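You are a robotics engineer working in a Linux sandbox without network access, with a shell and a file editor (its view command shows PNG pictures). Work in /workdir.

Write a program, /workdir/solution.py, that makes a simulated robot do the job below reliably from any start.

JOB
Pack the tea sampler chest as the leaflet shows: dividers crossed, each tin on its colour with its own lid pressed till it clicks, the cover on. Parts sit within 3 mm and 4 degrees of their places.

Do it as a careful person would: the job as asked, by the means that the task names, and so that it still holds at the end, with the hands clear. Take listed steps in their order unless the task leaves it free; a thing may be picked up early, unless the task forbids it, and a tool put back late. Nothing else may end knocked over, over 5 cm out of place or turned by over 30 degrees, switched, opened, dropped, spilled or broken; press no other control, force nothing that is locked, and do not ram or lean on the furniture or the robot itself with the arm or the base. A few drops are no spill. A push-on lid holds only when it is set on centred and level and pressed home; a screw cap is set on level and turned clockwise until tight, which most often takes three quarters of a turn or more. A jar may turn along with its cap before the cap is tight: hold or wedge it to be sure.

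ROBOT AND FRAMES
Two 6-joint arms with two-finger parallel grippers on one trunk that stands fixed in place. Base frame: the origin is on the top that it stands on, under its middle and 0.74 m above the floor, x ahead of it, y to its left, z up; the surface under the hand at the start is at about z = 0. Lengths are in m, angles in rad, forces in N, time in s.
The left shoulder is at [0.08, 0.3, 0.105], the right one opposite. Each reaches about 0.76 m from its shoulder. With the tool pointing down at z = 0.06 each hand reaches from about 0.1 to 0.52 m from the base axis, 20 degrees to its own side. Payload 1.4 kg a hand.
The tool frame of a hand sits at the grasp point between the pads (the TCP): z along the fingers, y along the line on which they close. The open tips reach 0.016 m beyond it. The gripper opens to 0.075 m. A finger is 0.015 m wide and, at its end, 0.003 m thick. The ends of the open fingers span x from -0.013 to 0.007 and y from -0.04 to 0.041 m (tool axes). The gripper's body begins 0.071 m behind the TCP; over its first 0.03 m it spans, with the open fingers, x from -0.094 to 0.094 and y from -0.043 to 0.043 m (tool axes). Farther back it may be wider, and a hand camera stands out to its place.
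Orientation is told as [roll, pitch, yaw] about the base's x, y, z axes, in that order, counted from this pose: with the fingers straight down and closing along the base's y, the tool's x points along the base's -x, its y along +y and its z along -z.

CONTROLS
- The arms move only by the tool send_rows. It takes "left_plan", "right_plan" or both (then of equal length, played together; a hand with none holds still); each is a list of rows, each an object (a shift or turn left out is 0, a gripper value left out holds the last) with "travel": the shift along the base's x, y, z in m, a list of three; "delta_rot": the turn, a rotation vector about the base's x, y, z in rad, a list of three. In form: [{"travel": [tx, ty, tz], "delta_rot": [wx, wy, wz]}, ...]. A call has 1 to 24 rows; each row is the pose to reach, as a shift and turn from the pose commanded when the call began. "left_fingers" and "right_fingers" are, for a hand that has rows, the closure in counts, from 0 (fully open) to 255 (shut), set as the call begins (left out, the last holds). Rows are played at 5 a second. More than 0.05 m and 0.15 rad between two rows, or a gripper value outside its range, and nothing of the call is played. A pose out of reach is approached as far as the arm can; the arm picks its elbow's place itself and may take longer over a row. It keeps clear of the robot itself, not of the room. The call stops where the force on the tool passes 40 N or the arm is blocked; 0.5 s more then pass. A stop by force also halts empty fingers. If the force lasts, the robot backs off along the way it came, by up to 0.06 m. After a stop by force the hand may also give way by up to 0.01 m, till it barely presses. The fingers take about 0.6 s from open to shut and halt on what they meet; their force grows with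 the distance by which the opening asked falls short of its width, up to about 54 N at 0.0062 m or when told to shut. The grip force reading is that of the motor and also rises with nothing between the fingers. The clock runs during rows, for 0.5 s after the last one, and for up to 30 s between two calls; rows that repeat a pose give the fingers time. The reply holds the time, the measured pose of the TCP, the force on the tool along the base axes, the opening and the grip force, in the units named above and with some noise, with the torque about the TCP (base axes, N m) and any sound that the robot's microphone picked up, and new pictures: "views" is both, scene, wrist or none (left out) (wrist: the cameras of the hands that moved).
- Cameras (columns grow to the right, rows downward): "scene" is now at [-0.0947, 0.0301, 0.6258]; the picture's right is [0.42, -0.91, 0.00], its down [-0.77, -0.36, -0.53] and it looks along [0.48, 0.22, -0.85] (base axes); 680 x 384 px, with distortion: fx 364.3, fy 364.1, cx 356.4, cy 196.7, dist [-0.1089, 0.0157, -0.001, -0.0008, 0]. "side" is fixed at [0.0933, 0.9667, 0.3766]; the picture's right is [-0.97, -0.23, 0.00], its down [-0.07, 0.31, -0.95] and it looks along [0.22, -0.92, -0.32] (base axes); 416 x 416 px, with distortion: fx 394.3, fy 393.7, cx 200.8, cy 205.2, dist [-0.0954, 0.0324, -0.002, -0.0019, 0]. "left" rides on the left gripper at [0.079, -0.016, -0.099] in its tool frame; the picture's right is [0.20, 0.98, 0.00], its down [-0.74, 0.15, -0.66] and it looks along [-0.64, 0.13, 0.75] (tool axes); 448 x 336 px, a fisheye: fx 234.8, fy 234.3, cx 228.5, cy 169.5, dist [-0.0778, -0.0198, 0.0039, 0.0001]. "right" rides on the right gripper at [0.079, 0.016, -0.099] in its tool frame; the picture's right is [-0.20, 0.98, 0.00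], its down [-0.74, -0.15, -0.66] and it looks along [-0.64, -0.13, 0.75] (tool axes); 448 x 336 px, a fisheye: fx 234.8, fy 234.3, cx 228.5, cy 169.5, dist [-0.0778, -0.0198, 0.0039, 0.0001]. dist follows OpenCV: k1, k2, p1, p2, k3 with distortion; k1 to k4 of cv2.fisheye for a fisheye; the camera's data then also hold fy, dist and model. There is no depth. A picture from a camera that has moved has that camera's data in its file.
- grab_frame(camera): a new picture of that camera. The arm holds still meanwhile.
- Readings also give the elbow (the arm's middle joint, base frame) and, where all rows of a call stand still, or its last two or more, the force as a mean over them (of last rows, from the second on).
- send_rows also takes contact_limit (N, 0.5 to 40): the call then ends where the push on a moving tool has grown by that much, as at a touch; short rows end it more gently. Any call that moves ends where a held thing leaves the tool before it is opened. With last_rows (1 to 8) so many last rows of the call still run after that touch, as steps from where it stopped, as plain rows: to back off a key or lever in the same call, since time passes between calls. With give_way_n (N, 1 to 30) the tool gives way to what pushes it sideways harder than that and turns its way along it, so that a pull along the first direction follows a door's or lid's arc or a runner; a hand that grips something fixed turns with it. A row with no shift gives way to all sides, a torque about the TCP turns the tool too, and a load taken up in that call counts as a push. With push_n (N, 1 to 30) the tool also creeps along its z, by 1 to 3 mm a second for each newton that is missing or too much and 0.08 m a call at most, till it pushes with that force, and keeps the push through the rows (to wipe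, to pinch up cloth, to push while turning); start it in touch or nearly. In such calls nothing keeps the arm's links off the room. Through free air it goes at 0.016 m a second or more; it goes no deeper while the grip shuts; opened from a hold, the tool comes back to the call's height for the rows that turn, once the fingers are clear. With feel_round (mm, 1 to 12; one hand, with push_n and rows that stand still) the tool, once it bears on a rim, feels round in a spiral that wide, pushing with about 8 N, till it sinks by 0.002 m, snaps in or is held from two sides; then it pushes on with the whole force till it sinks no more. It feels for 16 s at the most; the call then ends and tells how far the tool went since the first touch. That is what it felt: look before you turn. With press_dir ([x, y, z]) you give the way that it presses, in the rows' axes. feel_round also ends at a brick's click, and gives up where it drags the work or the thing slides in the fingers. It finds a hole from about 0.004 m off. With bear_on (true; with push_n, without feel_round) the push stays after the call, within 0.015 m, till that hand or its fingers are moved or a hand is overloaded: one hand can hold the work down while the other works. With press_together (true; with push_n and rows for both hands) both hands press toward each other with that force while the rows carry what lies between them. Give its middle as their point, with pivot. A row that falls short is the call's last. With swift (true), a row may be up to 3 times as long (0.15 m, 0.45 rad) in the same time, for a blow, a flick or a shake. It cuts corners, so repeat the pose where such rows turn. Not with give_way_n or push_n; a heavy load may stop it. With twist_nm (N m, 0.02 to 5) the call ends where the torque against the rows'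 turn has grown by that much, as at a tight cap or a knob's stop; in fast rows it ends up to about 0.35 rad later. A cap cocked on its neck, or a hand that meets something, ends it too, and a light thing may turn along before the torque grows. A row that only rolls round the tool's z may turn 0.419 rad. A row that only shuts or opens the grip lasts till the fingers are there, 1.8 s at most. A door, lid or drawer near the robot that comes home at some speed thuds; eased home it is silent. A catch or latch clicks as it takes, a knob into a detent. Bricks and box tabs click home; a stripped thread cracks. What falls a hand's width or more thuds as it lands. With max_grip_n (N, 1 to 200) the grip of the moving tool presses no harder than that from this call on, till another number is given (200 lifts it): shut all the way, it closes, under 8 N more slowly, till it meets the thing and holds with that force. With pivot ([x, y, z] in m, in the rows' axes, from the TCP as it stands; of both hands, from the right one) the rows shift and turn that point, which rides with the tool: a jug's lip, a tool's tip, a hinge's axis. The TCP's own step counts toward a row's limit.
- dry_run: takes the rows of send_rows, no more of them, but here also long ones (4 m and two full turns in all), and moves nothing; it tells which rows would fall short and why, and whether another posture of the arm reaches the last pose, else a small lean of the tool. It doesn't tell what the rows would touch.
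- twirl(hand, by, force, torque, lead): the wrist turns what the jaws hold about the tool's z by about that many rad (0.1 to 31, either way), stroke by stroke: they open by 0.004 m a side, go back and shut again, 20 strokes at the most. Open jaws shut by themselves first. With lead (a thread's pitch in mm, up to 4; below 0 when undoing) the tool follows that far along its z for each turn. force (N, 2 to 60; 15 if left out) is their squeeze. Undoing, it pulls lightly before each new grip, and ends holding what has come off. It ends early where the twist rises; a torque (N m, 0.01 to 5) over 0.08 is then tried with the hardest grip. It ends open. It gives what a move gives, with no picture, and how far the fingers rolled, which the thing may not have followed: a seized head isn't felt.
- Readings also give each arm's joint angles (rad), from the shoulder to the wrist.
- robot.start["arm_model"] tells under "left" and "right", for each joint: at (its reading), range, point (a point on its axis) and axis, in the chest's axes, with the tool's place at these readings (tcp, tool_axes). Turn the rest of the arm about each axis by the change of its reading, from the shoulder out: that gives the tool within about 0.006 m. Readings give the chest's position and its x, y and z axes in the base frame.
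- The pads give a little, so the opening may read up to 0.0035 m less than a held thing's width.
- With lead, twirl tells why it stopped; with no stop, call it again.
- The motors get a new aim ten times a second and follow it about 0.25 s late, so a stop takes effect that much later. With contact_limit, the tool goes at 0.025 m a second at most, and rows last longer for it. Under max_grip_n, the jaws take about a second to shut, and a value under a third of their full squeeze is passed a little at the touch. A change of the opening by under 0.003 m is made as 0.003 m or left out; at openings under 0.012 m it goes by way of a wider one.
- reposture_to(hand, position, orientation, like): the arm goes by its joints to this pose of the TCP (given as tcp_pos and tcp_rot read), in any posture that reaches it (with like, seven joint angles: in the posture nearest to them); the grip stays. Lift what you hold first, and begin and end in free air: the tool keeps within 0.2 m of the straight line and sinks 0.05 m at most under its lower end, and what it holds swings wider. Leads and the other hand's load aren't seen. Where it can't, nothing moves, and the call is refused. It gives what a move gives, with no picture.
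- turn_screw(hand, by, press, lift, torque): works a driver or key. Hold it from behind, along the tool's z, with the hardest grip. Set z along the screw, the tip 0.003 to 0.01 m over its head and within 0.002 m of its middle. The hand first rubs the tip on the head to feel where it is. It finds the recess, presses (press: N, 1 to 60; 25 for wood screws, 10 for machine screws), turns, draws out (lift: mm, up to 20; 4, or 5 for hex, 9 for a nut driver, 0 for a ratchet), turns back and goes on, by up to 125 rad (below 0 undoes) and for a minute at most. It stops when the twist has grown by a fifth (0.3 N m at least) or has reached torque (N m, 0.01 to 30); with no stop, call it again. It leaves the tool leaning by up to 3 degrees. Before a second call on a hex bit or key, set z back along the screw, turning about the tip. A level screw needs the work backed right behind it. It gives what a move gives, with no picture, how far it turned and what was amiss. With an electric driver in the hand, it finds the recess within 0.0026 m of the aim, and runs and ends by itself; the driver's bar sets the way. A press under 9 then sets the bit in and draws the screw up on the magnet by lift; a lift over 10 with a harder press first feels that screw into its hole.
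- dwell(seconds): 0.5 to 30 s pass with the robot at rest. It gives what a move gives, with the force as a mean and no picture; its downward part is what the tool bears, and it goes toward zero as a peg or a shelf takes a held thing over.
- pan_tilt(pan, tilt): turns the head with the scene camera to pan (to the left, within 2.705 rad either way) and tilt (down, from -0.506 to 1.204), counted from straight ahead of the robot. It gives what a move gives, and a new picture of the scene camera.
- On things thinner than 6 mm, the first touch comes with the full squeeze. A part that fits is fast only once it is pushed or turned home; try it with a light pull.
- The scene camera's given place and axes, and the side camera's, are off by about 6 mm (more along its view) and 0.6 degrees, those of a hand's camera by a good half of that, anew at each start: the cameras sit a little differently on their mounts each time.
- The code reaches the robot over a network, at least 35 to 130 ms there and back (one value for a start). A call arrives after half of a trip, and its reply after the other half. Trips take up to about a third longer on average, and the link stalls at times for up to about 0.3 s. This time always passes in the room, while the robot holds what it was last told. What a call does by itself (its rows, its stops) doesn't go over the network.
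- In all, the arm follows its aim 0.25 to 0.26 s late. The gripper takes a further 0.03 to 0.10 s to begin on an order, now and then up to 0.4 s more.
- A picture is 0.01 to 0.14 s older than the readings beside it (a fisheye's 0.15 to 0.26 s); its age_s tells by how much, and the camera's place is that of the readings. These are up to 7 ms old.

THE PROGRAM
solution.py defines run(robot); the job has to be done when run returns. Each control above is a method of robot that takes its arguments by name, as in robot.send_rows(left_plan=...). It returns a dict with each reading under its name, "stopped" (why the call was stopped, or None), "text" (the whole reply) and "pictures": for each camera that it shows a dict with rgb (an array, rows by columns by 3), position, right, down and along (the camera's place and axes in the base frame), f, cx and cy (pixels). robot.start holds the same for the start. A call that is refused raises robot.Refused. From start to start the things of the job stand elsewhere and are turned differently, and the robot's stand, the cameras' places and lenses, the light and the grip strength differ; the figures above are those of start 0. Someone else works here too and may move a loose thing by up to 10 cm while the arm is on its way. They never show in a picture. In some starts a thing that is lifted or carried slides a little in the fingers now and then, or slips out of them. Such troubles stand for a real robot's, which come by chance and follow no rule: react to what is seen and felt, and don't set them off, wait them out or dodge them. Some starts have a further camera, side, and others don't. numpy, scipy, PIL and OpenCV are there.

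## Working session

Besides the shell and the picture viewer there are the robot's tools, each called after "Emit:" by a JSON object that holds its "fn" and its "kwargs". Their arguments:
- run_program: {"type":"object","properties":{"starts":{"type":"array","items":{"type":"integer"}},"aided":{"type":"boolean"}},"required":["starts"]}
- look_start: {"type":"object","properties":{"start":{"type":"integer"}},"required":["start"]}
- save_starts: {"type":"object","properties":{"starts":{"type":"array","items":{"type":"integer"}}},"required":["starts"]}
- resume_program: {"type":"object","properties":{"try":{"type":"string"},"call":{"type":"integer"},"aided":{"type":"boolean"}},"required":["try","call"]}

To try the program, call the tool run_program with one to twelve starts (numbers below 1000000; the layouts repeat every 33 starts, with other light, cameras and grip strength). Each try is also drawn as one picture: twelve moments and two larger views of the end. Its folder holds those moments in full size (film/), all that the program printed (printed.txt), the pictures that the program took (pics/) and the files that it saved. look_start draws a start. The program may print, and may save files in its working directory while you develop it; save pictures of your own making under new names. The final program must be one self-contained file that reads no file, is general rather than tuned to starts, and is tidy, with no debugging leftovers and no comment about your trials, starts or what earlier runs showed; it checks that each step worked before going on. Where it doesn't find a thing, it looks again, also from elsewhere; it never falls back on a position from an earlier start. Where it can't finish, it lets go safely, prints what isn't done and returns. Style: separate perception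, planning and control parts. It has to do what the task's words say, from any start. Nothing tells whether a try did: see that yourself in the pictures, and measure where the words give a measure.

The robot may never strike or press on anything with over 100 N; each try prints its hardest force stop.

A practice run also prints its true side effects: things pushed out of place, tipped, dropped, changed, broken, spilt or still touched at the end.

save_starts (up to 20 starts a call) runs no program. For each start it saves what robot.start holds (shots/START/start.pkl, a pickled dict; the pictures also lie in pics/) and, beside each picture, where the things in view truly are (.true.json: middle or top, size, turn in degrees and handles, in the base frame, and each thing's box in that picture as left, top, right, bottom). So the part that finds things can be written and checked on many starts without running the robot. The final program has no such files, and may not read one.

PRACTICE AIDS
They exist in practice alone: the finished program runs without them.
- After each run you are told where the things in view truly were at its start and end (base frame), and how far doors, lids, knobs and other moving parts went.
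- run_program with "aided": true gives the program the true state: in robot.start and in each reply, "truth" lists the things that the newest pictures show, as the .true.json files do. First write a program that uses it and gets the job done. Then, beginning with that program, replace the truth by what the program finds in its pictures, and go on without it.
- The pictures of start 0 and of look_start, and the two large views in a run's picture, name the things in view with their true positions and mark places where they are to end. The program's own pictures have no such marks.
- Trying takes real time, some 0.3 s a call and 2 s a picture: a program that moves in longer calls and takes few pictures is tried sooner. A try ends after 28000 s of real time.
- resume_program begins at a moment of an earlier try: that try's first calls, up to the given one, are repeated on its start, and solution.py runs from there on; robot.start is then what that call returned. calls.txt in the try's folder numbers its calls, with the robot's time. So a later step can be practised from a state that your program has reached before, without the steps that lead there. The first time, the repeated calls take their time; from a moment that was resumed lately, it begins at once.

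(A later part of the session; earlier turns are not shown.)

```bash
cd /workdir; cat src/e_planning.py src/f_control.py
```

```text
# ======================================================================================
# Planning: seats, holds and routes
# ======================================================================================

PAD = shift(1.5 * MM, 0, 13 * MM)
TRAVEL_HEIGHT = 0.085


class Setback(Exception):
    """A step did not work out."""


def stance(position, heading, tilt, roll=0.0):
    """The tool's pose with its pads at a position and its fingers leaning toward a heading."""
    return upright(*position, heading) @ turn(0, roll) @ turn(1, -tilt) @ TOOL_DOWN @ inverse(PAD)


def packing_order(things):
    """The leaflet's steps: each thing with its seat."""
    chest = things["chest"]
    steps = [("dark divider", shift(z=FLOOR), chest), ("pale divider", upright(0, 0, FLOOR, np.pi / 2), chest)]
    steps += [(colour + " tin", shift(*np.array(SPOTS[colour]) * MM, FLOOR), chest) for colour in COLOURS]
    steps += [(colour + " lid", shift(z=LID_SEAT), things[colour + " tin"]) for colour in COLOURS]
    steps += [("cover", shift(z=LEDGE), chest)]
    return [(things[name], Body("seat", (), pose, parent)) for name, pose, parent in steps]


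def open_width(thing):
    """The opening with which the fingers come down round a thing."""
    packed = thing.parent is not None and thing.kind is not DIVIDER
    return release_width(thing) if packed else min(thing.kind.grip_width + 22 * MM, OPEN_WIDTH)


def release_width(thing):
    return thing.kind.grip_width + 11 * MM


def carrying(thing, target, height):
    """The tool's pose that holds the thing in its hand at a height over a target."""
    return raised(target.world() @ inverse(thing.pose), height)


def offset(thing, target):
    """How far a thing is from a target, along the base's axes."""
    return difference(thing.world(), target.world())


def straight(start, goal, step=0.02):
    """Poses along a straight line, without the start."""
    change = difference(goal, start)
    count = int(max(norm(change[:3]) / step, norm(change[3:]) / 0.1)) + 1
    return [displaced(start, change * (index + 1) / count) for index in range(count)]


@dataclass(order=True)
class Station:
    """The tool's pose in which a thing is taken or left, and how far it can rise from there."""
    cost: float = np.inf
    rise: float = 0.0
    turn: float = 0.0


@dataclass
class Plan:
    """Which arm takes a thing, and how: the hold is the tool's pose in the thing's frame."""
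    cost: float = np.inf
    side: str = None
    hold: np.ndarray = None
    rise: float = 0.0


class Planner:
    """Chooses holds and routes that an arm reaches with room to spare while the other one rests."""

    TILTS = np.array([0, 10, 20, 30, 40, 50]) * DEG
    LEAST_ROOM, LEAST_GAP, GOOD_GAP, GOOD_COST = 0.06, 1 * MM, 12 * MM, 12.0

    def __init__(self, world):
        self.world, self.failures, self.surroundings = world, [], {}
        for side, other in zip(SIDES, reversed(SIDES)):
            limb = world.limbs[other]
            frames = limb.kinematics.frames(REST[other])
            self.surroundings[side] = [(world.mast, np.eye(4)), *zip(limb.links[:4], frames),
                                       *((body, frames[-1]) for body in [limb.tool] + limb.fingers)]

    def avoid(self, side, pose):
        """Makes tool poses like this one, in which something went wrong, cost more."""
        self.failures.append((side, pose))

    def reluctance(self, side, pose):
        changes = [difference(pose, failed) for other, failed in self.failures if other == side]
        return sum(4 * max(0, 1 - norm(change[:3]) / 0.03) * max(0, 1 - norm(change[3:]) / 0.5) for change in changes)

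    def room(self, side, pose):
        limb = self.world.limbs[side]
        angles = limb.kinematics.solve(pose)
        return limb.kinematics.room(None if angles is None else angles - limb.offsets())

    def gaps(self, side, pose, width, without=None, load=None):
        """For each obstacle, the room to spare round the hand at a pose and round its load."""
        limb = self.world.limbs[side]
        frames = limb.kinematics.frames(limb.kinematics.solve(pose))
        fine = [carry(pose @ shift(0, sign * width / 2), finger.points) for finger, sign in zip(limb.fingers, (1, -1))]
        if load is not None:
            fine.append(carry(pose @ load.pose, load.points))
        groups = [np.vstack(fine), carry(pose, limb.tool.points),
                  np.vstack([carry(frames[index], limb.links[index].points) for index in (2, 3)])]
        points, group = np.vstack(groups), np.repeat(np.arange(3), [len(members) for members in groups])
        margin = np.array([0, 8, 15])[group] * MM
        gaps = [(thing.gap(points) - margin).min() for thing in self.world.known() if thing not in (without, load)]
        gaps += [body.gap(points, place).min() - 10 * MM for body, place in self.surroundings[side]]
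        gaps += [limb.links[index].gap(points[group < 2], frames[index]).min() - 6 * MM for index in (0, 1)]
        return np.array(gaps + [(points[:, 2] - margin)[group > 0].min()])

    def station(self, side, thing, pose, hold, width):
        """The best of the turns in which a thing looks the same at a pose, for this hold."""
        full_rise, options = max(TRAVEL_HEIGHT - pose[2, 3], thing.kind.entry + 0.02), []
        for angle in np.arange(0, 2 * np.pi - 0.01, thing.kind.period or 15 * DEG):
            low = pose @ turn(2, angle) @ hold
            room = self.room(side, low)
            for shortfall in (0, 0.015, 0.03) if room > self.LEAST_ROOM else ():
                least = min(room, self.room(side, raised(low, full_rise - shortfall)))
                if least > self.LEAST_ROOM:
                    roll, spin = self.world.limbs[side].kinematics.solve(low)[4:]
                    cost = (max(0, 0.3 - least) / 0.2) ** 2 + shortfall / 0.015 + (spin / 2) ** 2 + (roll / 0.7) ** 2
                    options.append(Station(cost + self.reluctance(side, low), full_rise - shortfall, angle))
                    break
        best = Station()
        for option in sorted(options):
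            if option.cost < best.cost:
                low = pose @ turn(2, option.turn) @ hold
                gaps = np.minimum(self.gaps(side, low, width, thing), self.gaps(side, raised(low, option.rise), width, thing))
                if gaps.min() > self.LEAST_GAP:
                    option.cost += ((np.maximum(self.GOOD_GAP - gaps, 0) / (7 * MM)) ** 2).sum()
                    best = min(best, option)
        return best

    def holds(self, thing):
        """The ways to hold a thing, each with what it costs in itself."""
        headings = np.arange(0, np.pi - 0.01, 15 * DEG) if thing.kind is COVER else (0,)
        offsets = {-0.028: 0, 0.028: 1.5, -0.045: 1, 0.045: 3} if thing.kind is DIVIDER else {0: 0}
        for tilt, heading, offset in itertools.product(self.TILTS, headings, offsets):
            yield (offsets[offset] + ((tilt - 15 * DEG) / (15 * DEG)) ** 2,
                   stance((offset, 0, thing.kind.height - thing.kind.grip_depth), heading, tilt))

    def direct(self, thing, start, goal):
        """The best way for one arm to bring a thing from one pose to another."""
        best = Plan()
        for (cost, hold), side in itertools.product(sorted(self.holds(thing), key=lambda pair: pair[0]), SIDES):
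            if cost < best.cost:
                taking = self.station(side, thing, start, hold, open_width(thing))
                if cost + taking.cost < best.cost:
                    total = cost + taking.cost + 0.3 * self.world.limbs[side].rests()
                    total += self.station(side, thing, goal, hold, release_width(thing)).cost
                    if total < best.cost:
                        best = Plan(total, side, turn(2, taking.turn) @ hold, taking.rise)
        return best

    def free_spots(self, thing):
        """Seats on the table between the arms where a thing can wait, the roomiest first."""
        grid = np.array(list(itertools.product(np.arange(0.14, 0.43, 0.02), np.arange(-0.24, 0.25, 0.02), [0.01])))
        others = [other for other in self.world.known() if other is not thing] + [self.world.mast]
        reach = norm(thing.points[:, :2]).max()
        ring = np.array([[np.cos(angle), np.sin(angle), 0] for angle in np.arange(0, 2 * np.pi, 20 * DEG)])
        points = (grid[:, None] + np.vstack([ring * reach, ring * reach / 2])).reshape(-1, 3)
        spare = np.min([other.gap(points) for other in others], axis=0).reshape(len(grid), -1).min(1)
        merit = np.where(spare > 0.015, np.minimum(spare, 0.04) - 0.1 * norm(grid[:, :2] - [0.27, 0]), -np.inf)
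        while np.isfinite(merit.max()):
            x, y, _ = grid[merit.argmax()]
            merit[norm(grid[:, :2] - [x, y]) < 0.05] = -np.inf
            yield Body("spot", (), upright(x, y, 0, yaw_of(thing.world())))

    def reachable(self, side, thing, seats):
        """The first seat at which an arm can leave the thing that it holds."""
        for seat in seats:
            if np.isfinite(self.station(side, thing, seat.world(), inverse(thing.pose), release_width(thing)).cost):
                return seat
        raise Setback("there is no place to leave it")

    def transfer(self, thing, seat):
        """How to take a thing, and where to bring it: to its seat, or to where the other arm gets it."""
        best, target = self.direct(thing, thing.world(), seat.world()), seat
        cost = best.cost
        if cost > self.GOOD_COST and thing.kind is not DIVIDER:
            for spot in itertools.islice(self.free_spots(thing), 4):
                first = self.direct(thing, thing.world(), spot.world())
                second = self.direct(thing, spot.world(), seat.world()).cost if first.cost < cost else np.inf
                if first.cost + second + 3 < cost:
                    best, target, cost = first, spot, first.cost + second + 3
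        return best, target

    def pressing(self, lid):
        """Which arm presses a lid, and how: with shut fingertips, best right under the wrist."""
        best, top = Plan(), carry(lid.world(), [0, 0, LID_HEIGHT + 3.5 * MM])
        for side, tilt in itertools.product(SIDES, np.arange(10, 51, 5) * DEG):
            x, y, _ = top - self.world.limbs[side].kinematics.base
            pose = stance(top, np.arctan2(y, x), tilt)
            cost = (tilt / (10 * DEG) - 1) ** 2 + 0.5 * self.world.limbs[side].rests() + self.reluctance(side, pose)
            if (cost < best.cost and min(self.room(side, pose), self.room(side, raised(pose, 0.025))) > 0.15
                    and self.gaps(side, raised(pose, 0.01), 0.0).min() > self.LEAST_GAP):
                best = Plan(cost, side, inverse(lid.world()) @ pose, 0.025)
        return best

    def route(self, side, goal, width):
        """Poses from where the tool is to a goal, round the arm's base and over all things."""
        limb = self.world.limbs[side]
        load, base = self.world.held(side), limb.kinematics.base

        def coordinates(pose):
            frame = pose @ PAD @ TOOL_DOWN
            x, y, z = frame[:3, 3] - base
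            heading, roll, pitch = Rotation.from_matrix(frame[:3, :3]).as_euler("ZXY")
            return np.array([np.hypot(x, y), np.arctan2(y, x), z, wrap(heading - np.arctan2(y, x)), -pitch, roll])

        def pose_at(radius, swing, z, heading, tilt, roll):
            return stance(base + [radius * np.cos(swing), radius * np.sin(swing), z], swing + heading, tilt, roll)

        ends = [coordinates(limb.tool.world()), coordinates(goal)]
        level = TRAVEL_HEIGHT + (load.kind.height - load.kind.grip_depth if load else 0.005)
        needed = min(self.GOOD_GAP, *(self.gaps(side, pose_at(*end), width, load=load).min() - MM for end in ends))
        best, best_gap = None, min(0, needed)
        for (near, far), extra in itertools.product(((0, 1), (0.22, 0.46), (0.27, 0.36)), (0, 0.025, 0.05, -0.015)):
            vias = [np.r_[np.clip(end[0], near, far), end[1], max(end[2], level + extra), end[3:]] for end in ends]
            corners, poses = [ends[0], *vias, ends[1]], []
            for a, b in zip(corners, corners[1:]):
                change = (b - a) * [1, max(a[0], b[0]), 1, 1, 1, 1]
                count = int(max(norm(change[:3]) / 0.03, (norm(change[3:]) + abs(b - a)[1]) / 0.11) + 0.9)
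                poses += [pose_at(*(a + (b - a) * (index + 1) / count)) for index in range(count)]
            poses.append(goal)
            if min(self.room(side, pose) for pose in poses) > 0.02:
                gap = min(self.gaps(side, pose, width, load=load).min() for pose in poses)
                if gap >= needed:
                    return poses
                if gap > best_gap:
                    best, best_gap = poses, gap
        return best


# ======================================================================================
# Control: moving the arms
# ======================================================================================

class Arm:
    """Moves one arm to true poses, allowing for the friction and the play in its joints."""

    LAG = np.array([5, 11, 8, 7, 6.5, 6]) * 1e-3
    STILL = np.array([1.3, 1, 1, 1, 4, 4]) * 1e-3
    LEARNING = np.array([0.15, 0.4, 0.4, 0.4, 0.25, 0.25])
    STIFFNESS = np.array([70.0, 70.0, 70.0, 8.0, 8.0, 8.0])

    def __init__(self, robot, world, side):
        self.robot, self.world, self.side, self.limb = robot, world, side, world.limbs[side]
        self.kinematics, self.sag, self.heard = self.limb.kinematics, np.zeros(6), ""

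    def pose(self):
        return self.limb.tool.world()

    def relaxed(self):
        """The last command, but with the joints that bear no weight in the middle of their play."""
        return np.where(Limb.PLAY > 0, self.limb.read + self.limb.slack + self.sag, self.limb.command)

    def rows(self, commands):
        origin, rows, last = self.kinematics.forward(self.limb.command), [], np.zeros(3)
        for command in commands:
            travel, twist = np.split(difference(self.kinematics.forward(command), origin), 2)
            last = min((twist, twist - 2 * np.pi * unit(twist)), key=lambda option: norm(option - last))
            rows.append({"travel": travel.tolist(), "delta_rot": last.tolist()})
        return {self.side + "_plan": rows}

    def send(self, commands, **options):
        """Plays joint commands as rows."""
        for first in range(0, len(commands), 24):
            part = commands[first:first + 24]
            try:
                reply = self.robot.send_rows(**self.rows(part), **options)
            except self.robot.Refused as refusal:
                raise Setback(f"a move was refused: {refusal}") from refusal
            self.limb.command, self.heard = part[-1], self.heard + str(reply.get("heard", ""))
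            self.world.follow(reply)
            if reply["stopped"]:
                self.limb.command = self.limb.read
                raise Setback(reply["stopped"])
        return reply

    def commands(self, poses):
        """Joint commands that lead the tool through poses, and the way that each joint moves last."""
        angles, way, commands = self.limb.angles(), np.zeros(6), [self.relaxed()]
        for pose in poses:
            target = self.kinematics.solve(pose)
            if target is None:
                raise Setback(f"a pose is out of the {self.side} arm's reach")
            moves = np.abs(target - angles) > self.STILL
            way, angles = np.where(moves, np.sign(target - angles), way), np.where(moves, target, angles)
            ahead = target - self.limb.offsets() + self.sag + way * (self.LAG + Limb.PLAY)
            commands.append(np.where(moves, ahead, commands[-1]))
        return commands[1:], way

    def reaches(self, poses):
        """Whether the robot would let the tool go through these poses."""
        commands = self.commands(poses)[0]
        reply = self.robot.dry_run(**self.rows(commands[::-1 - len(commands) // 24][::-1]))
        say('      dry', reply['text'][:150]) if self.side + " hand would fall short" in reply else None  # DEV
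        return self.side + " hand would fall short" not in reply

    def follow(self, poses, free=True, **options):
        """Moves through poses; in free air it learns how far the joints sag."""
        commands, way = self.commands(poses)
        reply = self.send(commands + commands[-1:] * (1 + (len(commands) > 4)), **options)
        if free:
            surprise = self.limb.command - self.limb.read - way * self.LAG - self.sag
            if np.abs(surprise).max() > 0.06:
                self.limb.command = self.limb.command - surprise
                raise Setback(f"the {self.side} arm fell short")
            self.sag += self.LEARNING * np.abs(way) * np.clip(surprise, -0.01, 0.01)
        return reply

    def line(self, goal, step=0.02, **options):
        return self.follow(straight(self.pose(), goal, step), **options)

    def eased(self, goal, point):
        """The goal, turned about a point of the tool so that the last two joints may stay as they are."""
        angles, target = self.limb.angles(), self.kinematics.solve(goal)
        if target is None:
            return goal
        target[4:] = np.where(np.abs(target - angles) < 0.008, angles, target)[4:]
        pose = self.kinematics.forward(target)
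        return shift(*(carry(goal, point) - carry(pose, point))) @ pose

    def home(self, goal, point, tolerance, free=True):
        """Comes down on a goal again and again, until a point of the tool is close enough to it."""
        for attempt in range(12):
            miss = carry(goal, point) - carry(self.pose(), point)
            say('    home', attempt, miss / MM)  # DEV
            if norm(miss * [1, 1, 0.3]) < tolerance * (1 + 0.1 * attempt):
                return
            low = self.eased(goal, point)
            above = raised(low, 4 * MM)
            self.follow(straight(self.pose(), above) + straight(above, low, 2.1 * MM), free)

    def wait(self, rows=1, **options):
        return self.send([self.relaxed()] * rows, **options)

    def fingers(self, width):
        """The option that sets the opening."""
        return {self.side + "_fingers": int(round(255 * (1 - width / OPEN_WIDTH)))}

    def grips(self, thing):
        return abs(self.limb.width + MM - thing.kind.grip_width) < min(2.5 * MM, thing.kind.grip_width / 2)

    def push(self, point, force):
        """Bears straight down with a point of the tool, by bending each joint's spring as far as
        that takes. Returns the force that is read."""
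        lever = self.pose()[:3, :3] @ point
        load = np.array([0, 0, -force])
        torques = self.kinematics.jacobian(self.limb.angles()).T @ np.r_[load, np.cross(lever, load)]
        target = self.limb.read + self.sag + torques / self.STIFFNESS
        count = int(np.abs(target - self.limb.command).max() / 0.04) + 2
        return self.send([*np.linspace(self.limb.command, target, count)[1:], target])[self.side + "_ft_force"][2]
```

```bash
cd /workdir; cat src/a_geometry.py src/b_models.py
```

```text
"""Packs the tea sampler chest: dividers, tins, lids and cover, in the leaflet's order.

The file has five parts: geometry, the models of the robot and the things, perception,
planning and control.  Lengths are in metres, angles in radians, poses are 4 x 4 matrices.
"""
import itertools
from dataclasses import dataclass, field

import cv2
import numpy as np
from scipy.linalg import block_diag
from scipy.ndimage import gaussian_filter1d, maximum_filter1d, uniform_filter1d
from scipy.spatial import ConvexHull
from scipy.spatial.transform import Rotation

# ======================================================================================
# Geometry
# ======================================================================================

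MM = 1e-3
DEG = np.pi / 180


def rigid(rotation=None, position=(0, 0, 0)):
    pose = np.eye(4)
    if rotation is not None:
        pose[:3, :3] = rotation
    pose[:3, 3] = position
    return pose


def shift(x=0.0, y=0.0, z=0.0):
    return rigid(None, (x, y, z))


def turn(axis, angle):
    """A pure turn about the x (0), y (1) or z (2) axis."""
    pose = np.eye(4)
    i, j = (axis + 1) % 3, (axis + 2) % 3
    pose[i, i] = pose[j, j] = np.cos(angle)
    pose[j, i] = np.sin(angle)
    pose[i, j] = -pose[j, i]
    return pose


def upright(x, y, z=0.0, yaw=0.0):
    return shift(x, y, z) @ turn(2, yaw)


def raised(pose, height):
    return shift(z=height) @ pose


def inverse(pose):
    return rigid(pose[:3, :3].T, -pose[:3, :3].T @ pose[:3, 3])


def carry(pose, points):
    return np.asarray(points) @ pose[:3, :3].T + pose[:3, 3]


def rotvec(rotation):
    return Rotation.from_matrix(rotation[:3, :3]).as_rotvec()


def from_twist(twist):
    return rigid(Rotation.from_rotvec(twist[3:]).as_matrix(), twist[:3])


def to_twist(pose):
    return np.r_[pose[:3, 3], rotvec(pose)]


def difference(goal, pose):
    """Shift and turn, along the parent's axes, that bring pose to goal."""
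    return np.r_[goal[:3, 3] - pose[:3, 3], rotvec(goal[:3, :3] @ pose[:3, :3].T)]


def displaced(pose, step):
    """The pose after a shift and a turn along the parent's axes."""
    return rigid(Rotation.from_rotvec(step[3:]).as_matrix() @ pose[:3, :3], pose[:3, 3] + step[:3])


def yaw_of(pose):
    return np.arctan2(pose[1, 0], pose[0, 0])


def lean_of(pose):
    return np.arccos(np.clip(pose[2, 2], -1, 1))


def wrap(angle, period=2 * np.pi):
    return (angle + period / 2) % period - period / 2


def norm(vectors):
    return np.linalg.norm(vectors, axis=-1)


def unit(vectors):
    return vectors / (norm(vectors)[..., None] + 1e-12)


class Hull:
    """A convex solid, given by its corners."""

    def __init__(self, corners, material, edged=True):
        self.corners = np.array(corners, float)
        self.material, self.top, self.edged = material, material, edged
        self.planes = np.unique(ConvexHull(self.corners).equations.round(7), axis=0)
        self.samples = self._edge_samples()
        self.wire = self.samples[:, :3]

    def _edge_samples(self):
        on_face = np.abs(self.corners @ self.planes[:, :3].T + self.planes[:, 3]) < 1e-6
        rows = []
        for i, j in itertools.combinations(range(len(self.corners)), 2):
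            faces = np.flatnonzero(on_face[i] & on_face[j])
            if len(faces) >= 2:
                a, b = self.corners[i], self.corners[j]
                count = max(2, int(norm(b - a) / (2.5 * MM)))
                rows += [np.r_[a + (b - a) * (k + 0.5) / count, unit(b - a), faces[:2]]
                         for k in range(count)]
        return np.array(rows)

    def edges(self, eye):
        """Points and tangents on the edges that face the eye."""
        if not self.edged:
            return np.zeros((0, 3)), np.zeros((0, 3))
        facing = self.planes[:, :3] @ eye + self.planes[:, 3] > 0
        front = facing[self.samples[:, 6:].astype(int)].any(1)
        return self.samples[front, :3], self.samples[front, 3:6]

    def hit(self, eye, rays):
        """Distance along each ray (inf for a miss) and the surface normal there."""
        rate = rays @ self.planes[:, :3].T
        rate[np.abs(rate) < 1e-9] = 1e-9
        reach = -(self.planes[:, :3] @ eye + self.planes[:, 3]) / rate
        entering = np.where(rate < 0, reach, -np.inf)
        face = entering.argmax(1)
        near = entering[np.arange(len(rays)), face]
        far = np.where(rate > 0, reach, np.inf).min(1)
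        return np.where((near < far) & (near > 0), near, np.inf), self.planes[face, :3]

    def gap(self, points):
        """Signed distance of points from the solid (a lower bound near corners)."""
        return (points @ self.planes[:, :3].T + self.planes[:, 3]).max(1)


def box(x, y, z, material, edged=True):
    """A box from three (low, high) spans in millimetres."""
    return Hull(np.array(list(itertools.product(x, y, z))) * MM, material, edged)


class Drum:
    """An upright cylinder; the sizes are given in millimetres."""

    def __init__(self, radius, z, material, top=None, at=(0, 0), edged=True):
        self.radius, self.low, self.high = radius * MM, z[0] * MM, z[1] * MM
        self.centre = np.array(at) * MM
        self.material, self.top, self.edged = material, top or material, edged
        angles = np.linspace(0, 2 * np.pi, max(24, int(self.radius * 2800)), endpoint=False)
        self.radial = np.c_[np.cos(angles), np.sin(angles), 0 * angles]
        self.wire = np.vstack([self.radial * self.radius + [*self.centre, height] for height in (self.low, self.high)])

    def edges(self, eye):
        if not self.edged:
            return np.zeros((0, 3)), np.zeros((0, 3))
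        ring = self.radial * self.radius + [*self.centre, 0]
        tangents = np.cross([0, 0, 1], self.radial)
        points, directions = [ring + [0, 0, self.high]], [tangents]
        towards = eye[:2] - self.centre
        if self.high - self.low > MM and norm(towards) > self.radius:
            front = self.radial[:, :2] @ towards > self.radius
            points.append(ring[front] + [0, 0, self.low])
            directions.append(tangents[front])
            heights = np.arange(self.low + 1.5 * MM, self.high - MM, 2.5 * MM)
            for side in (-1, 1):
                angle = np.arctan2(towards[1], towards[0]) + side * np.arccos(self.radius / norm(towards))
                foot = self.centre + self.radius * np.array([np.cos(angle), np.sin(angle)])
                points.append(np.c_[np.tile(foot, (len(heights), 1)), heights])
                directions.append(np.tile([0.0, 0.0, 1.0], (len(heights), 1)))
        return np.vstack(points), np.vstack(directions)

    def hit(self, eye, rays):
        offset = eye[:2] - self.centre
        a = (rays[:, :2] ** 2).sum(1) + 1e-12
        b = rays[:, :2] @ offset
        disc = b * b - a * (offset @ offset - self.radius ** 2)
        root = np.sqrt(np.maximum(disc, 0))
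        rise = np.where(np.abs(rays[:, 2]) < 1e-9, 1e-9, rays[:, 2])
        caps = np.sort(np.c_[(self.low - eye[2]) / rise, (self.high - eye[2]) / rise], 1)
        wall = (-b - root) / a
        near, far = np.maximum(wall, caps[:, 0]), np.minimum((-b + root) / a, caps[:, 1])
        radial = np.c_[(offset + rays[:, :2] * wall[:, None]) / self.radius, 0 * a]
        normals = np.where((wall > caps[:, 0])[:, None], radial, np.c_[0 * a, 0 * a, -np.sign(rise)])
        return np.where((disc > 0) & (near < far) & (near > 0), near, np.inf), normals

    def gap(self, points):
        side = norm(points[:, :2] - self.centre) - self.radius
        cap = np.maximum(self.low - points[:, 2], points[:, 2] - self.high)
        return np.where((side > 0) & (cap > 0), np.hypot(side, cap), np.maximum(side, cap))


class Body:
    """Solids that move together; its pose is counted from its parent, or from the base."""

    def __init__(self, name, solids=(), pose=None, parent=None):
        self.name, self.solids, self.parent = name, list(solids), parent
        self.pose = np.eye(4) if pose is None else pose
        wire = np.vstack([solid.wire for solid in solids]) if solids else np.zeros((1, 3))
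        self.middle = (wire.min(0) + wire.max(0)) / 2
        self.size = norm(wire - self.middle).max() + MM
        self.points = wire[::1 + int(self.size / 0.04)]

    def world(self):
        return self.pose if self.parent is None else self.parent.world() @ self.pose

    def rides_on(self, other):
        return self is other or (self.parent is not None and self.parent.rides_on(other))

    def attach(self, parent):
        """Changes the parent and keeps the place."""
        world = self.world()
        self.parent = parent
        self.pose = world if parent is None else inverse(parent.world()) @ world

    def gap(self, points, pose=None):
        """Signed distance of points from the body, where it stands or at another pose."""
        local = carry(inverse(self.world() if pose is None else pose), points)
        gaps = norm(local - self.middle) - self.size
        near = gaps < 0.04
        if near.any():
            gaps[near] = np.min([solid.gap(local[near]) for solid in self.solids], axis=0)
        return gaps


# ======================================================================================
# Models: the arms, the hands and the things
# ======================================================================================

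SIDES = {"left": 1, "right": -1}
TOOL_DOWN = rigid(np.diag([-1.0, 1.0, -1.0]))
OPEN_WIDTH = 0.075
REST = {"left": (1.3, -0.15, 0.1, -0.45, 0, 0), "right": (0, -0.75, 0.55, -0.35, 0, 0)}


class Kinematics:
    """One arm. Its angles are: swing, shoulder, elbow, wrist pitch, wrist roll, tool turn;
    all are zero with the upper arm upright, the forearm ahead and the tool down."""

    UPPER, FORE, DROP = 0.264, np.array([0.245, 0.0, 0.06]), 0.074
    SHOULDER, TOOL = np.array([0.02, 0.0, 0.105]), np.array([0.044, 0.0, 0.1663])
    AXES = (2, 1, 1, 1, 0, 2)
    LOW = np.array([-2.5, -1.536, -1.1, -3.107, -1.536, -2.059])
    HIGH = np.array([2.5, 2.059, 1.483, -0.035, 1.536, 2.059])

    def __init__(self, side):
        self.base = np.array([0.06, 0.3 * SIDES[side], 0.0])
        self.links = [rigid(None, step) for step in (
            self.base, self.SHOULDER, (0, 0, self.UPPER), self.FORE, (0, 0, -self.DROP), (0, 0, 0))]
        self.flange = TOOL_DOWN @ rigid(None, self.TOOL)

    def frames(self, angles):
        """The frames after each joint, then the tool's."""
        frames, pose = [], np.eye(4)
        for link, axis, angle in zip(self.links, self.AXES, angles):
            pose = pose @ link @ turn(axis, angle)
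            frames.append(pose)
        return frames + [pose @ self.flange]

    def forward(self, angles):
        return self.frames(angles)[-1]

    def jacobian(self, angles):
        """Shift and turn of the tool, along the base's axes, for each joint."""
        frames = self.frames(angles)
        axes = np.array([frame[:3, axis] for frame, axis in zip(frames, self.AXES)])
        levers = frames[-1][:3, 3] - np.array([frame[:3, 3] for frame in frames[:-1]])
        return np.c_[np.cross(axes, levers), axes].T

    def solve(self, pose):
        """The angles for a tool pose, or None where the arm is too short."""
        wrist = pose[:3, 3] - pose[:3, :3] @ self.TOOL - self.base
        swing = np.arctan2(wrist[1], wrist[0])
        back = turn(2, -swing)[:3, :3]
        hand = back @ pose[:3, :3] @ TOOL_DOWN[:3, :3]
        pitch = np.arctan2(hand[0, 2], hand[2, 2])
        roll = -np.arcsin(np.clip(hand[1, 2], -1, 1))
        spin = np.arctan2(hand[1, 0], hand[1, 1])
        x, _, z = back @ wrist + self.DROP * np.array([np.sin(pitch), 0, np.cos(pitch)]) - self.SHOULDER
        span, fore = np.hypot(x, z), norm(self.FORE)
        if not 0.05 < span < self.UPPER + fore - 0.002:
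            return None
        shoulder = np.arctan2(x, z) - np.arccos((span ** 2 + self.UPPER ** 2 - fore ** 2) / (2 * span * self.UPPER))
        forearm = np.arctan2(self.FORE[2], self.FORE[0]) - np.arctan2(
            z - self.UPPER * np.cos(shoulder), x - self.UPPER * np.sin(shoulder))
        return np.array([swing, shoulder, forearm - shoulder, pitch - forearm, roll, spin])

    def room(self, angles):
        """How far the tightest joint is from its end."""
        if angles is None:
            return -1.0
        return min((angles - self.LOW).min(), (self.HIGH - angles).min())


# A finger in the tool's frame, in millimetres: z, back x, front x, inner y, outer y.
FINGER = np.array([[15.5, -4.0, 7.0, 0.07, 3.5],
                   [-0.4, -18.0, 5.4, 0.13, 5.2],
                   [-48.6, -64.0, 6.9, 3.7, 23.1],
                   [-71.0, -70.0, 6.9, 3.7, 23.2]])


def finger_solids(sign):
    def corners(row):
        z, back, front, inner, outer = row
        return [(x, sign * y, z) for x in (back, front) for y in (inner, outer)]
    return [Hull(np.array(corners(a) + corners(b)) * MM, "finger") for a, b in zip(FINGER, FINGER[1:])]


def palm_solids(mount):
    """The gripper's rail, its motor, and the camera on its stalk."""
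    def block(x, y, z):
        return np.array(list(itertools.product(x, y, z))) * MM
    camera = carry(mount, block((-14, 14), (-14, 14), (-28, -1)))
    stalk = np.vstack([block((-10,), (-10, 10), (-135, -112)), carry(mount, block((-9, 9), (-9, 9), (-22, -6)))])
    return [box((-80, 12), (-62, 62), (-105, -66), "hidden", edged=False),
            box((-80, -5), (-35, 35), (-185, -105), "hidden", edged=False),
            Hull(camera, "hidden", edged=False), Hull(stalk, "hidden", edged=False)]


def link_solids():
    """Rough boxes round the links that follow each joint."""
    spans = [[((-38, 52), (-40, 40), (0, 135))],
             [((-30, 30), (-34, 34), (-20, 220)), ((-36, 36), (-44, 44), (220, 300))],
             [((-30, 70), (-42, 42), (-5, 90)), ((70, 275), (-32, 32), (30, 90))],
             [((-35, 75), (-35, 35), (-105, 30))], [], []]
    return [[box(*span, "hidden", edged=False) for span in link] for link in spans]


def camera_mount(side):
    right, along = np.array([0.2035 * SIDES[side], 0.9791, 0]), np.array([-0.643, 0.1336 * SIDES[side], 0.7541])
    axes = Rotation.from_matrix(np.array([right, np.cross(along, right), along]).T).as_matrix()
    return rigid(axes, (0.0793, -0.016 * SIDES[side], -0.0993))


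def mast_solids():
    return [Drum(46, (0, 65), "hidden", edged=False), Drum(32, (65, 150), "hidden", edged=False)]


COLOURS = ("red", "yellow", "green", "blue")
FLOOR, LEDGE, RIM = 8 * MM, 29.5 * MM, 42 * MM
SPOTS = {"red": (-32.75, 30.75), "yellow": (32.75, 30.75), "green": (-32.75, -30.75), "blue": (32.75, -30.75)}
DIVIDER_LENGTH = {"dark": 134 * MM, "pale": 126 * MM}
DIVIDER_HEIGHT = 33 * MM
TIN_HEIGHT, LID_HEIGHT, LID_SEAT = 58 * MM, 15 * MM, 48 * MM


def frame_solids(inner, outer, z, material):
    """Four walls round a rectangle, from its inner and outer half sizes."""
    (a, b), (c, d) = inner, outer
    return [box((-c, c), (b, d), z, material), box((-c, c), (-d, -b), z, material),
            box((a, c), (-b, b), z, material), box((-c, -a), (-b, b), z, material)]


def chest_solids():
    return (frame_solids((64.1, 60.1), (72, 68), (8, 41.5), "wood")
            + frame_solids((72, 68), (78, 74), (0.8, 29), "wood")
            + [box((-72, 72), (-68, 68), (0.8, 8), "floor", edged=False)]
            + [Drum(21, (8, 8.3), colour, at=SPOTS[colour]) for colour in COLOURS])


def cover_solids():
    return (frame_solids((73.2, 69.2), (77.7, 73.7), (0.3, 45.9), "wood")
            + [box((-73.2, 73.2), (-69.2, 69.2), (44, 45.8), "glass", edged=False),
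               box((-77, 77), (-9, 9), (45.8, 48.7), "wood"), box((-9, 9), (-73, 73), (45.8, 48.7), "wood"),
               Drum(5, (48.7, 56), "brass", edged=False), Drum(11.8, (56.2, 68.2), "brass")])


def tin_solids(colour):
    return [Drum(27.1, (0.6, 45.8), colour + " label", top="steel"), Drum(25.5, (45.8, 57.2), "steel", edged=False),
            Drum(23.25, (57.9, 58.0), "tea")]


def lid_solids(colour):
    return [Drum(27.5, (0.0, 12.0), colour), Drum(26.0, (12.0, 15.0), colour)]


def divider_solids(shade):
    half = DIVIDER_LENGTH[shade] / MM / 2 - 0.35
    return [box((-half, half), (-1.55, 1.55), (0.5, 32.6), shade)]


def block_solids():
    lugs = [box((x - 8, x + 8), (y + side * 2, y + side * 7), (8, 20), "block")
            for x in (-42, 42) for y in (-26, 26) for side in (-1, 1)]
    return [box((-54.4, 54.4), (-35.7, 35.7), (0.2, 8), "block")] + lugs


def leaflet_solids():
    """Eight pictures on a board that leans back on a stand; it faces its own -y."""
    def plate(x, up, thickness, material, edged):
        corners = np.array(list(itertools.product(x, thickness, up))) * MM
        return Hull(carry(shift(0, -0.095) @ turn(0, -28 * DEG), corners), material, edged)
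    panels = [plate((x - 36, x + 36), (up - 24, up + 24), (-0.5, 0), "print", False)
              for x in (-155, -52, 52, 155) for up in (60, 182)]
    stand = [(x, y, z) for x in (-195, 195) for y, z in ((-90, 0), (90, 0), (0, 170))]
    return panels + [plate((-210, 210), (0, 300), (0, 2), "paper", True),
                     Hull(np.array(stand) * MM, "hidden", edged=False)]


@dataclass(frozen=True)
class Kind:
    """What the things of one kind share."""
    period: float               # the turn after which they look the same; 0 if they are round
    height: float
    grip_depth: float = 0.0     # how far below the top the pads hold them
    grip_width: float = 0.0
    entry: float = 0.0          # how far above its seat a thing begins to need exact aim
    play: float = 0.0           # how exact that aim has to be
    plain: float = 0.58         # the share of its edges that a picture has to show


LEAFLET, CHEST, BLOCK = Kind(2 * np.pi, 0.265), Kind(2 * np.pi, RIM), Kind(2 * np.pi, 0.02)
DIVIDER = Kind(np.pi, DIVIDER_HEIGHT, 13 * MM, 3 * MM, RIM - FLOOR, 0.5 * MM, 0.48)
TIN = Kind(0.0, TIN_HEIGHT, 16 * MM, 54 * MM, RIM - FLOOR, 1.0 * MM)
LID = Kind(0.0, LID_HEIGHT, 8.5 * MM, 55 * MM, TIN_HEIGHT - LID_SEAT, 0.6 * MM)
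COVER = Kind(np.pi, 69 * MM, 9 * MM, 24 * MM, RIM - LEDGE, 0.6 * MM)


class Thing(Body):
    def __init__(self, name, kind, solids, pose=None, parent=None):
        super().__init__(name, solids, pose, parent)
        self.kind, self.known, self.lost = kind, False, False


def make_things():
    """All things by name, in the order in which they are looked for."""
    things = [Thing("chest", CHEST, chest_solids()), Thing("cover", COVER, cover_solids()),
              Thing("block", BLOCK, block_solids()), Thing("leaflet", LEAFLET, leaflet_solids())]
    things += [Thing(shade + " divider", DIVIDER, divider_solids(shade), shift(0, y, FLOOR), things[2])
               for shade, y in (("dark", -0.026), ("pale", 0.026))]
    things += [Thing(colour + " tin", TIN, tin_solids(colour)) for colour in COLOURS]
    things += [Thing(colour + " lid", LID, lid_solids(colour)) for colour in COLOURS]
    return {thing.name: thing for thing in things}
```

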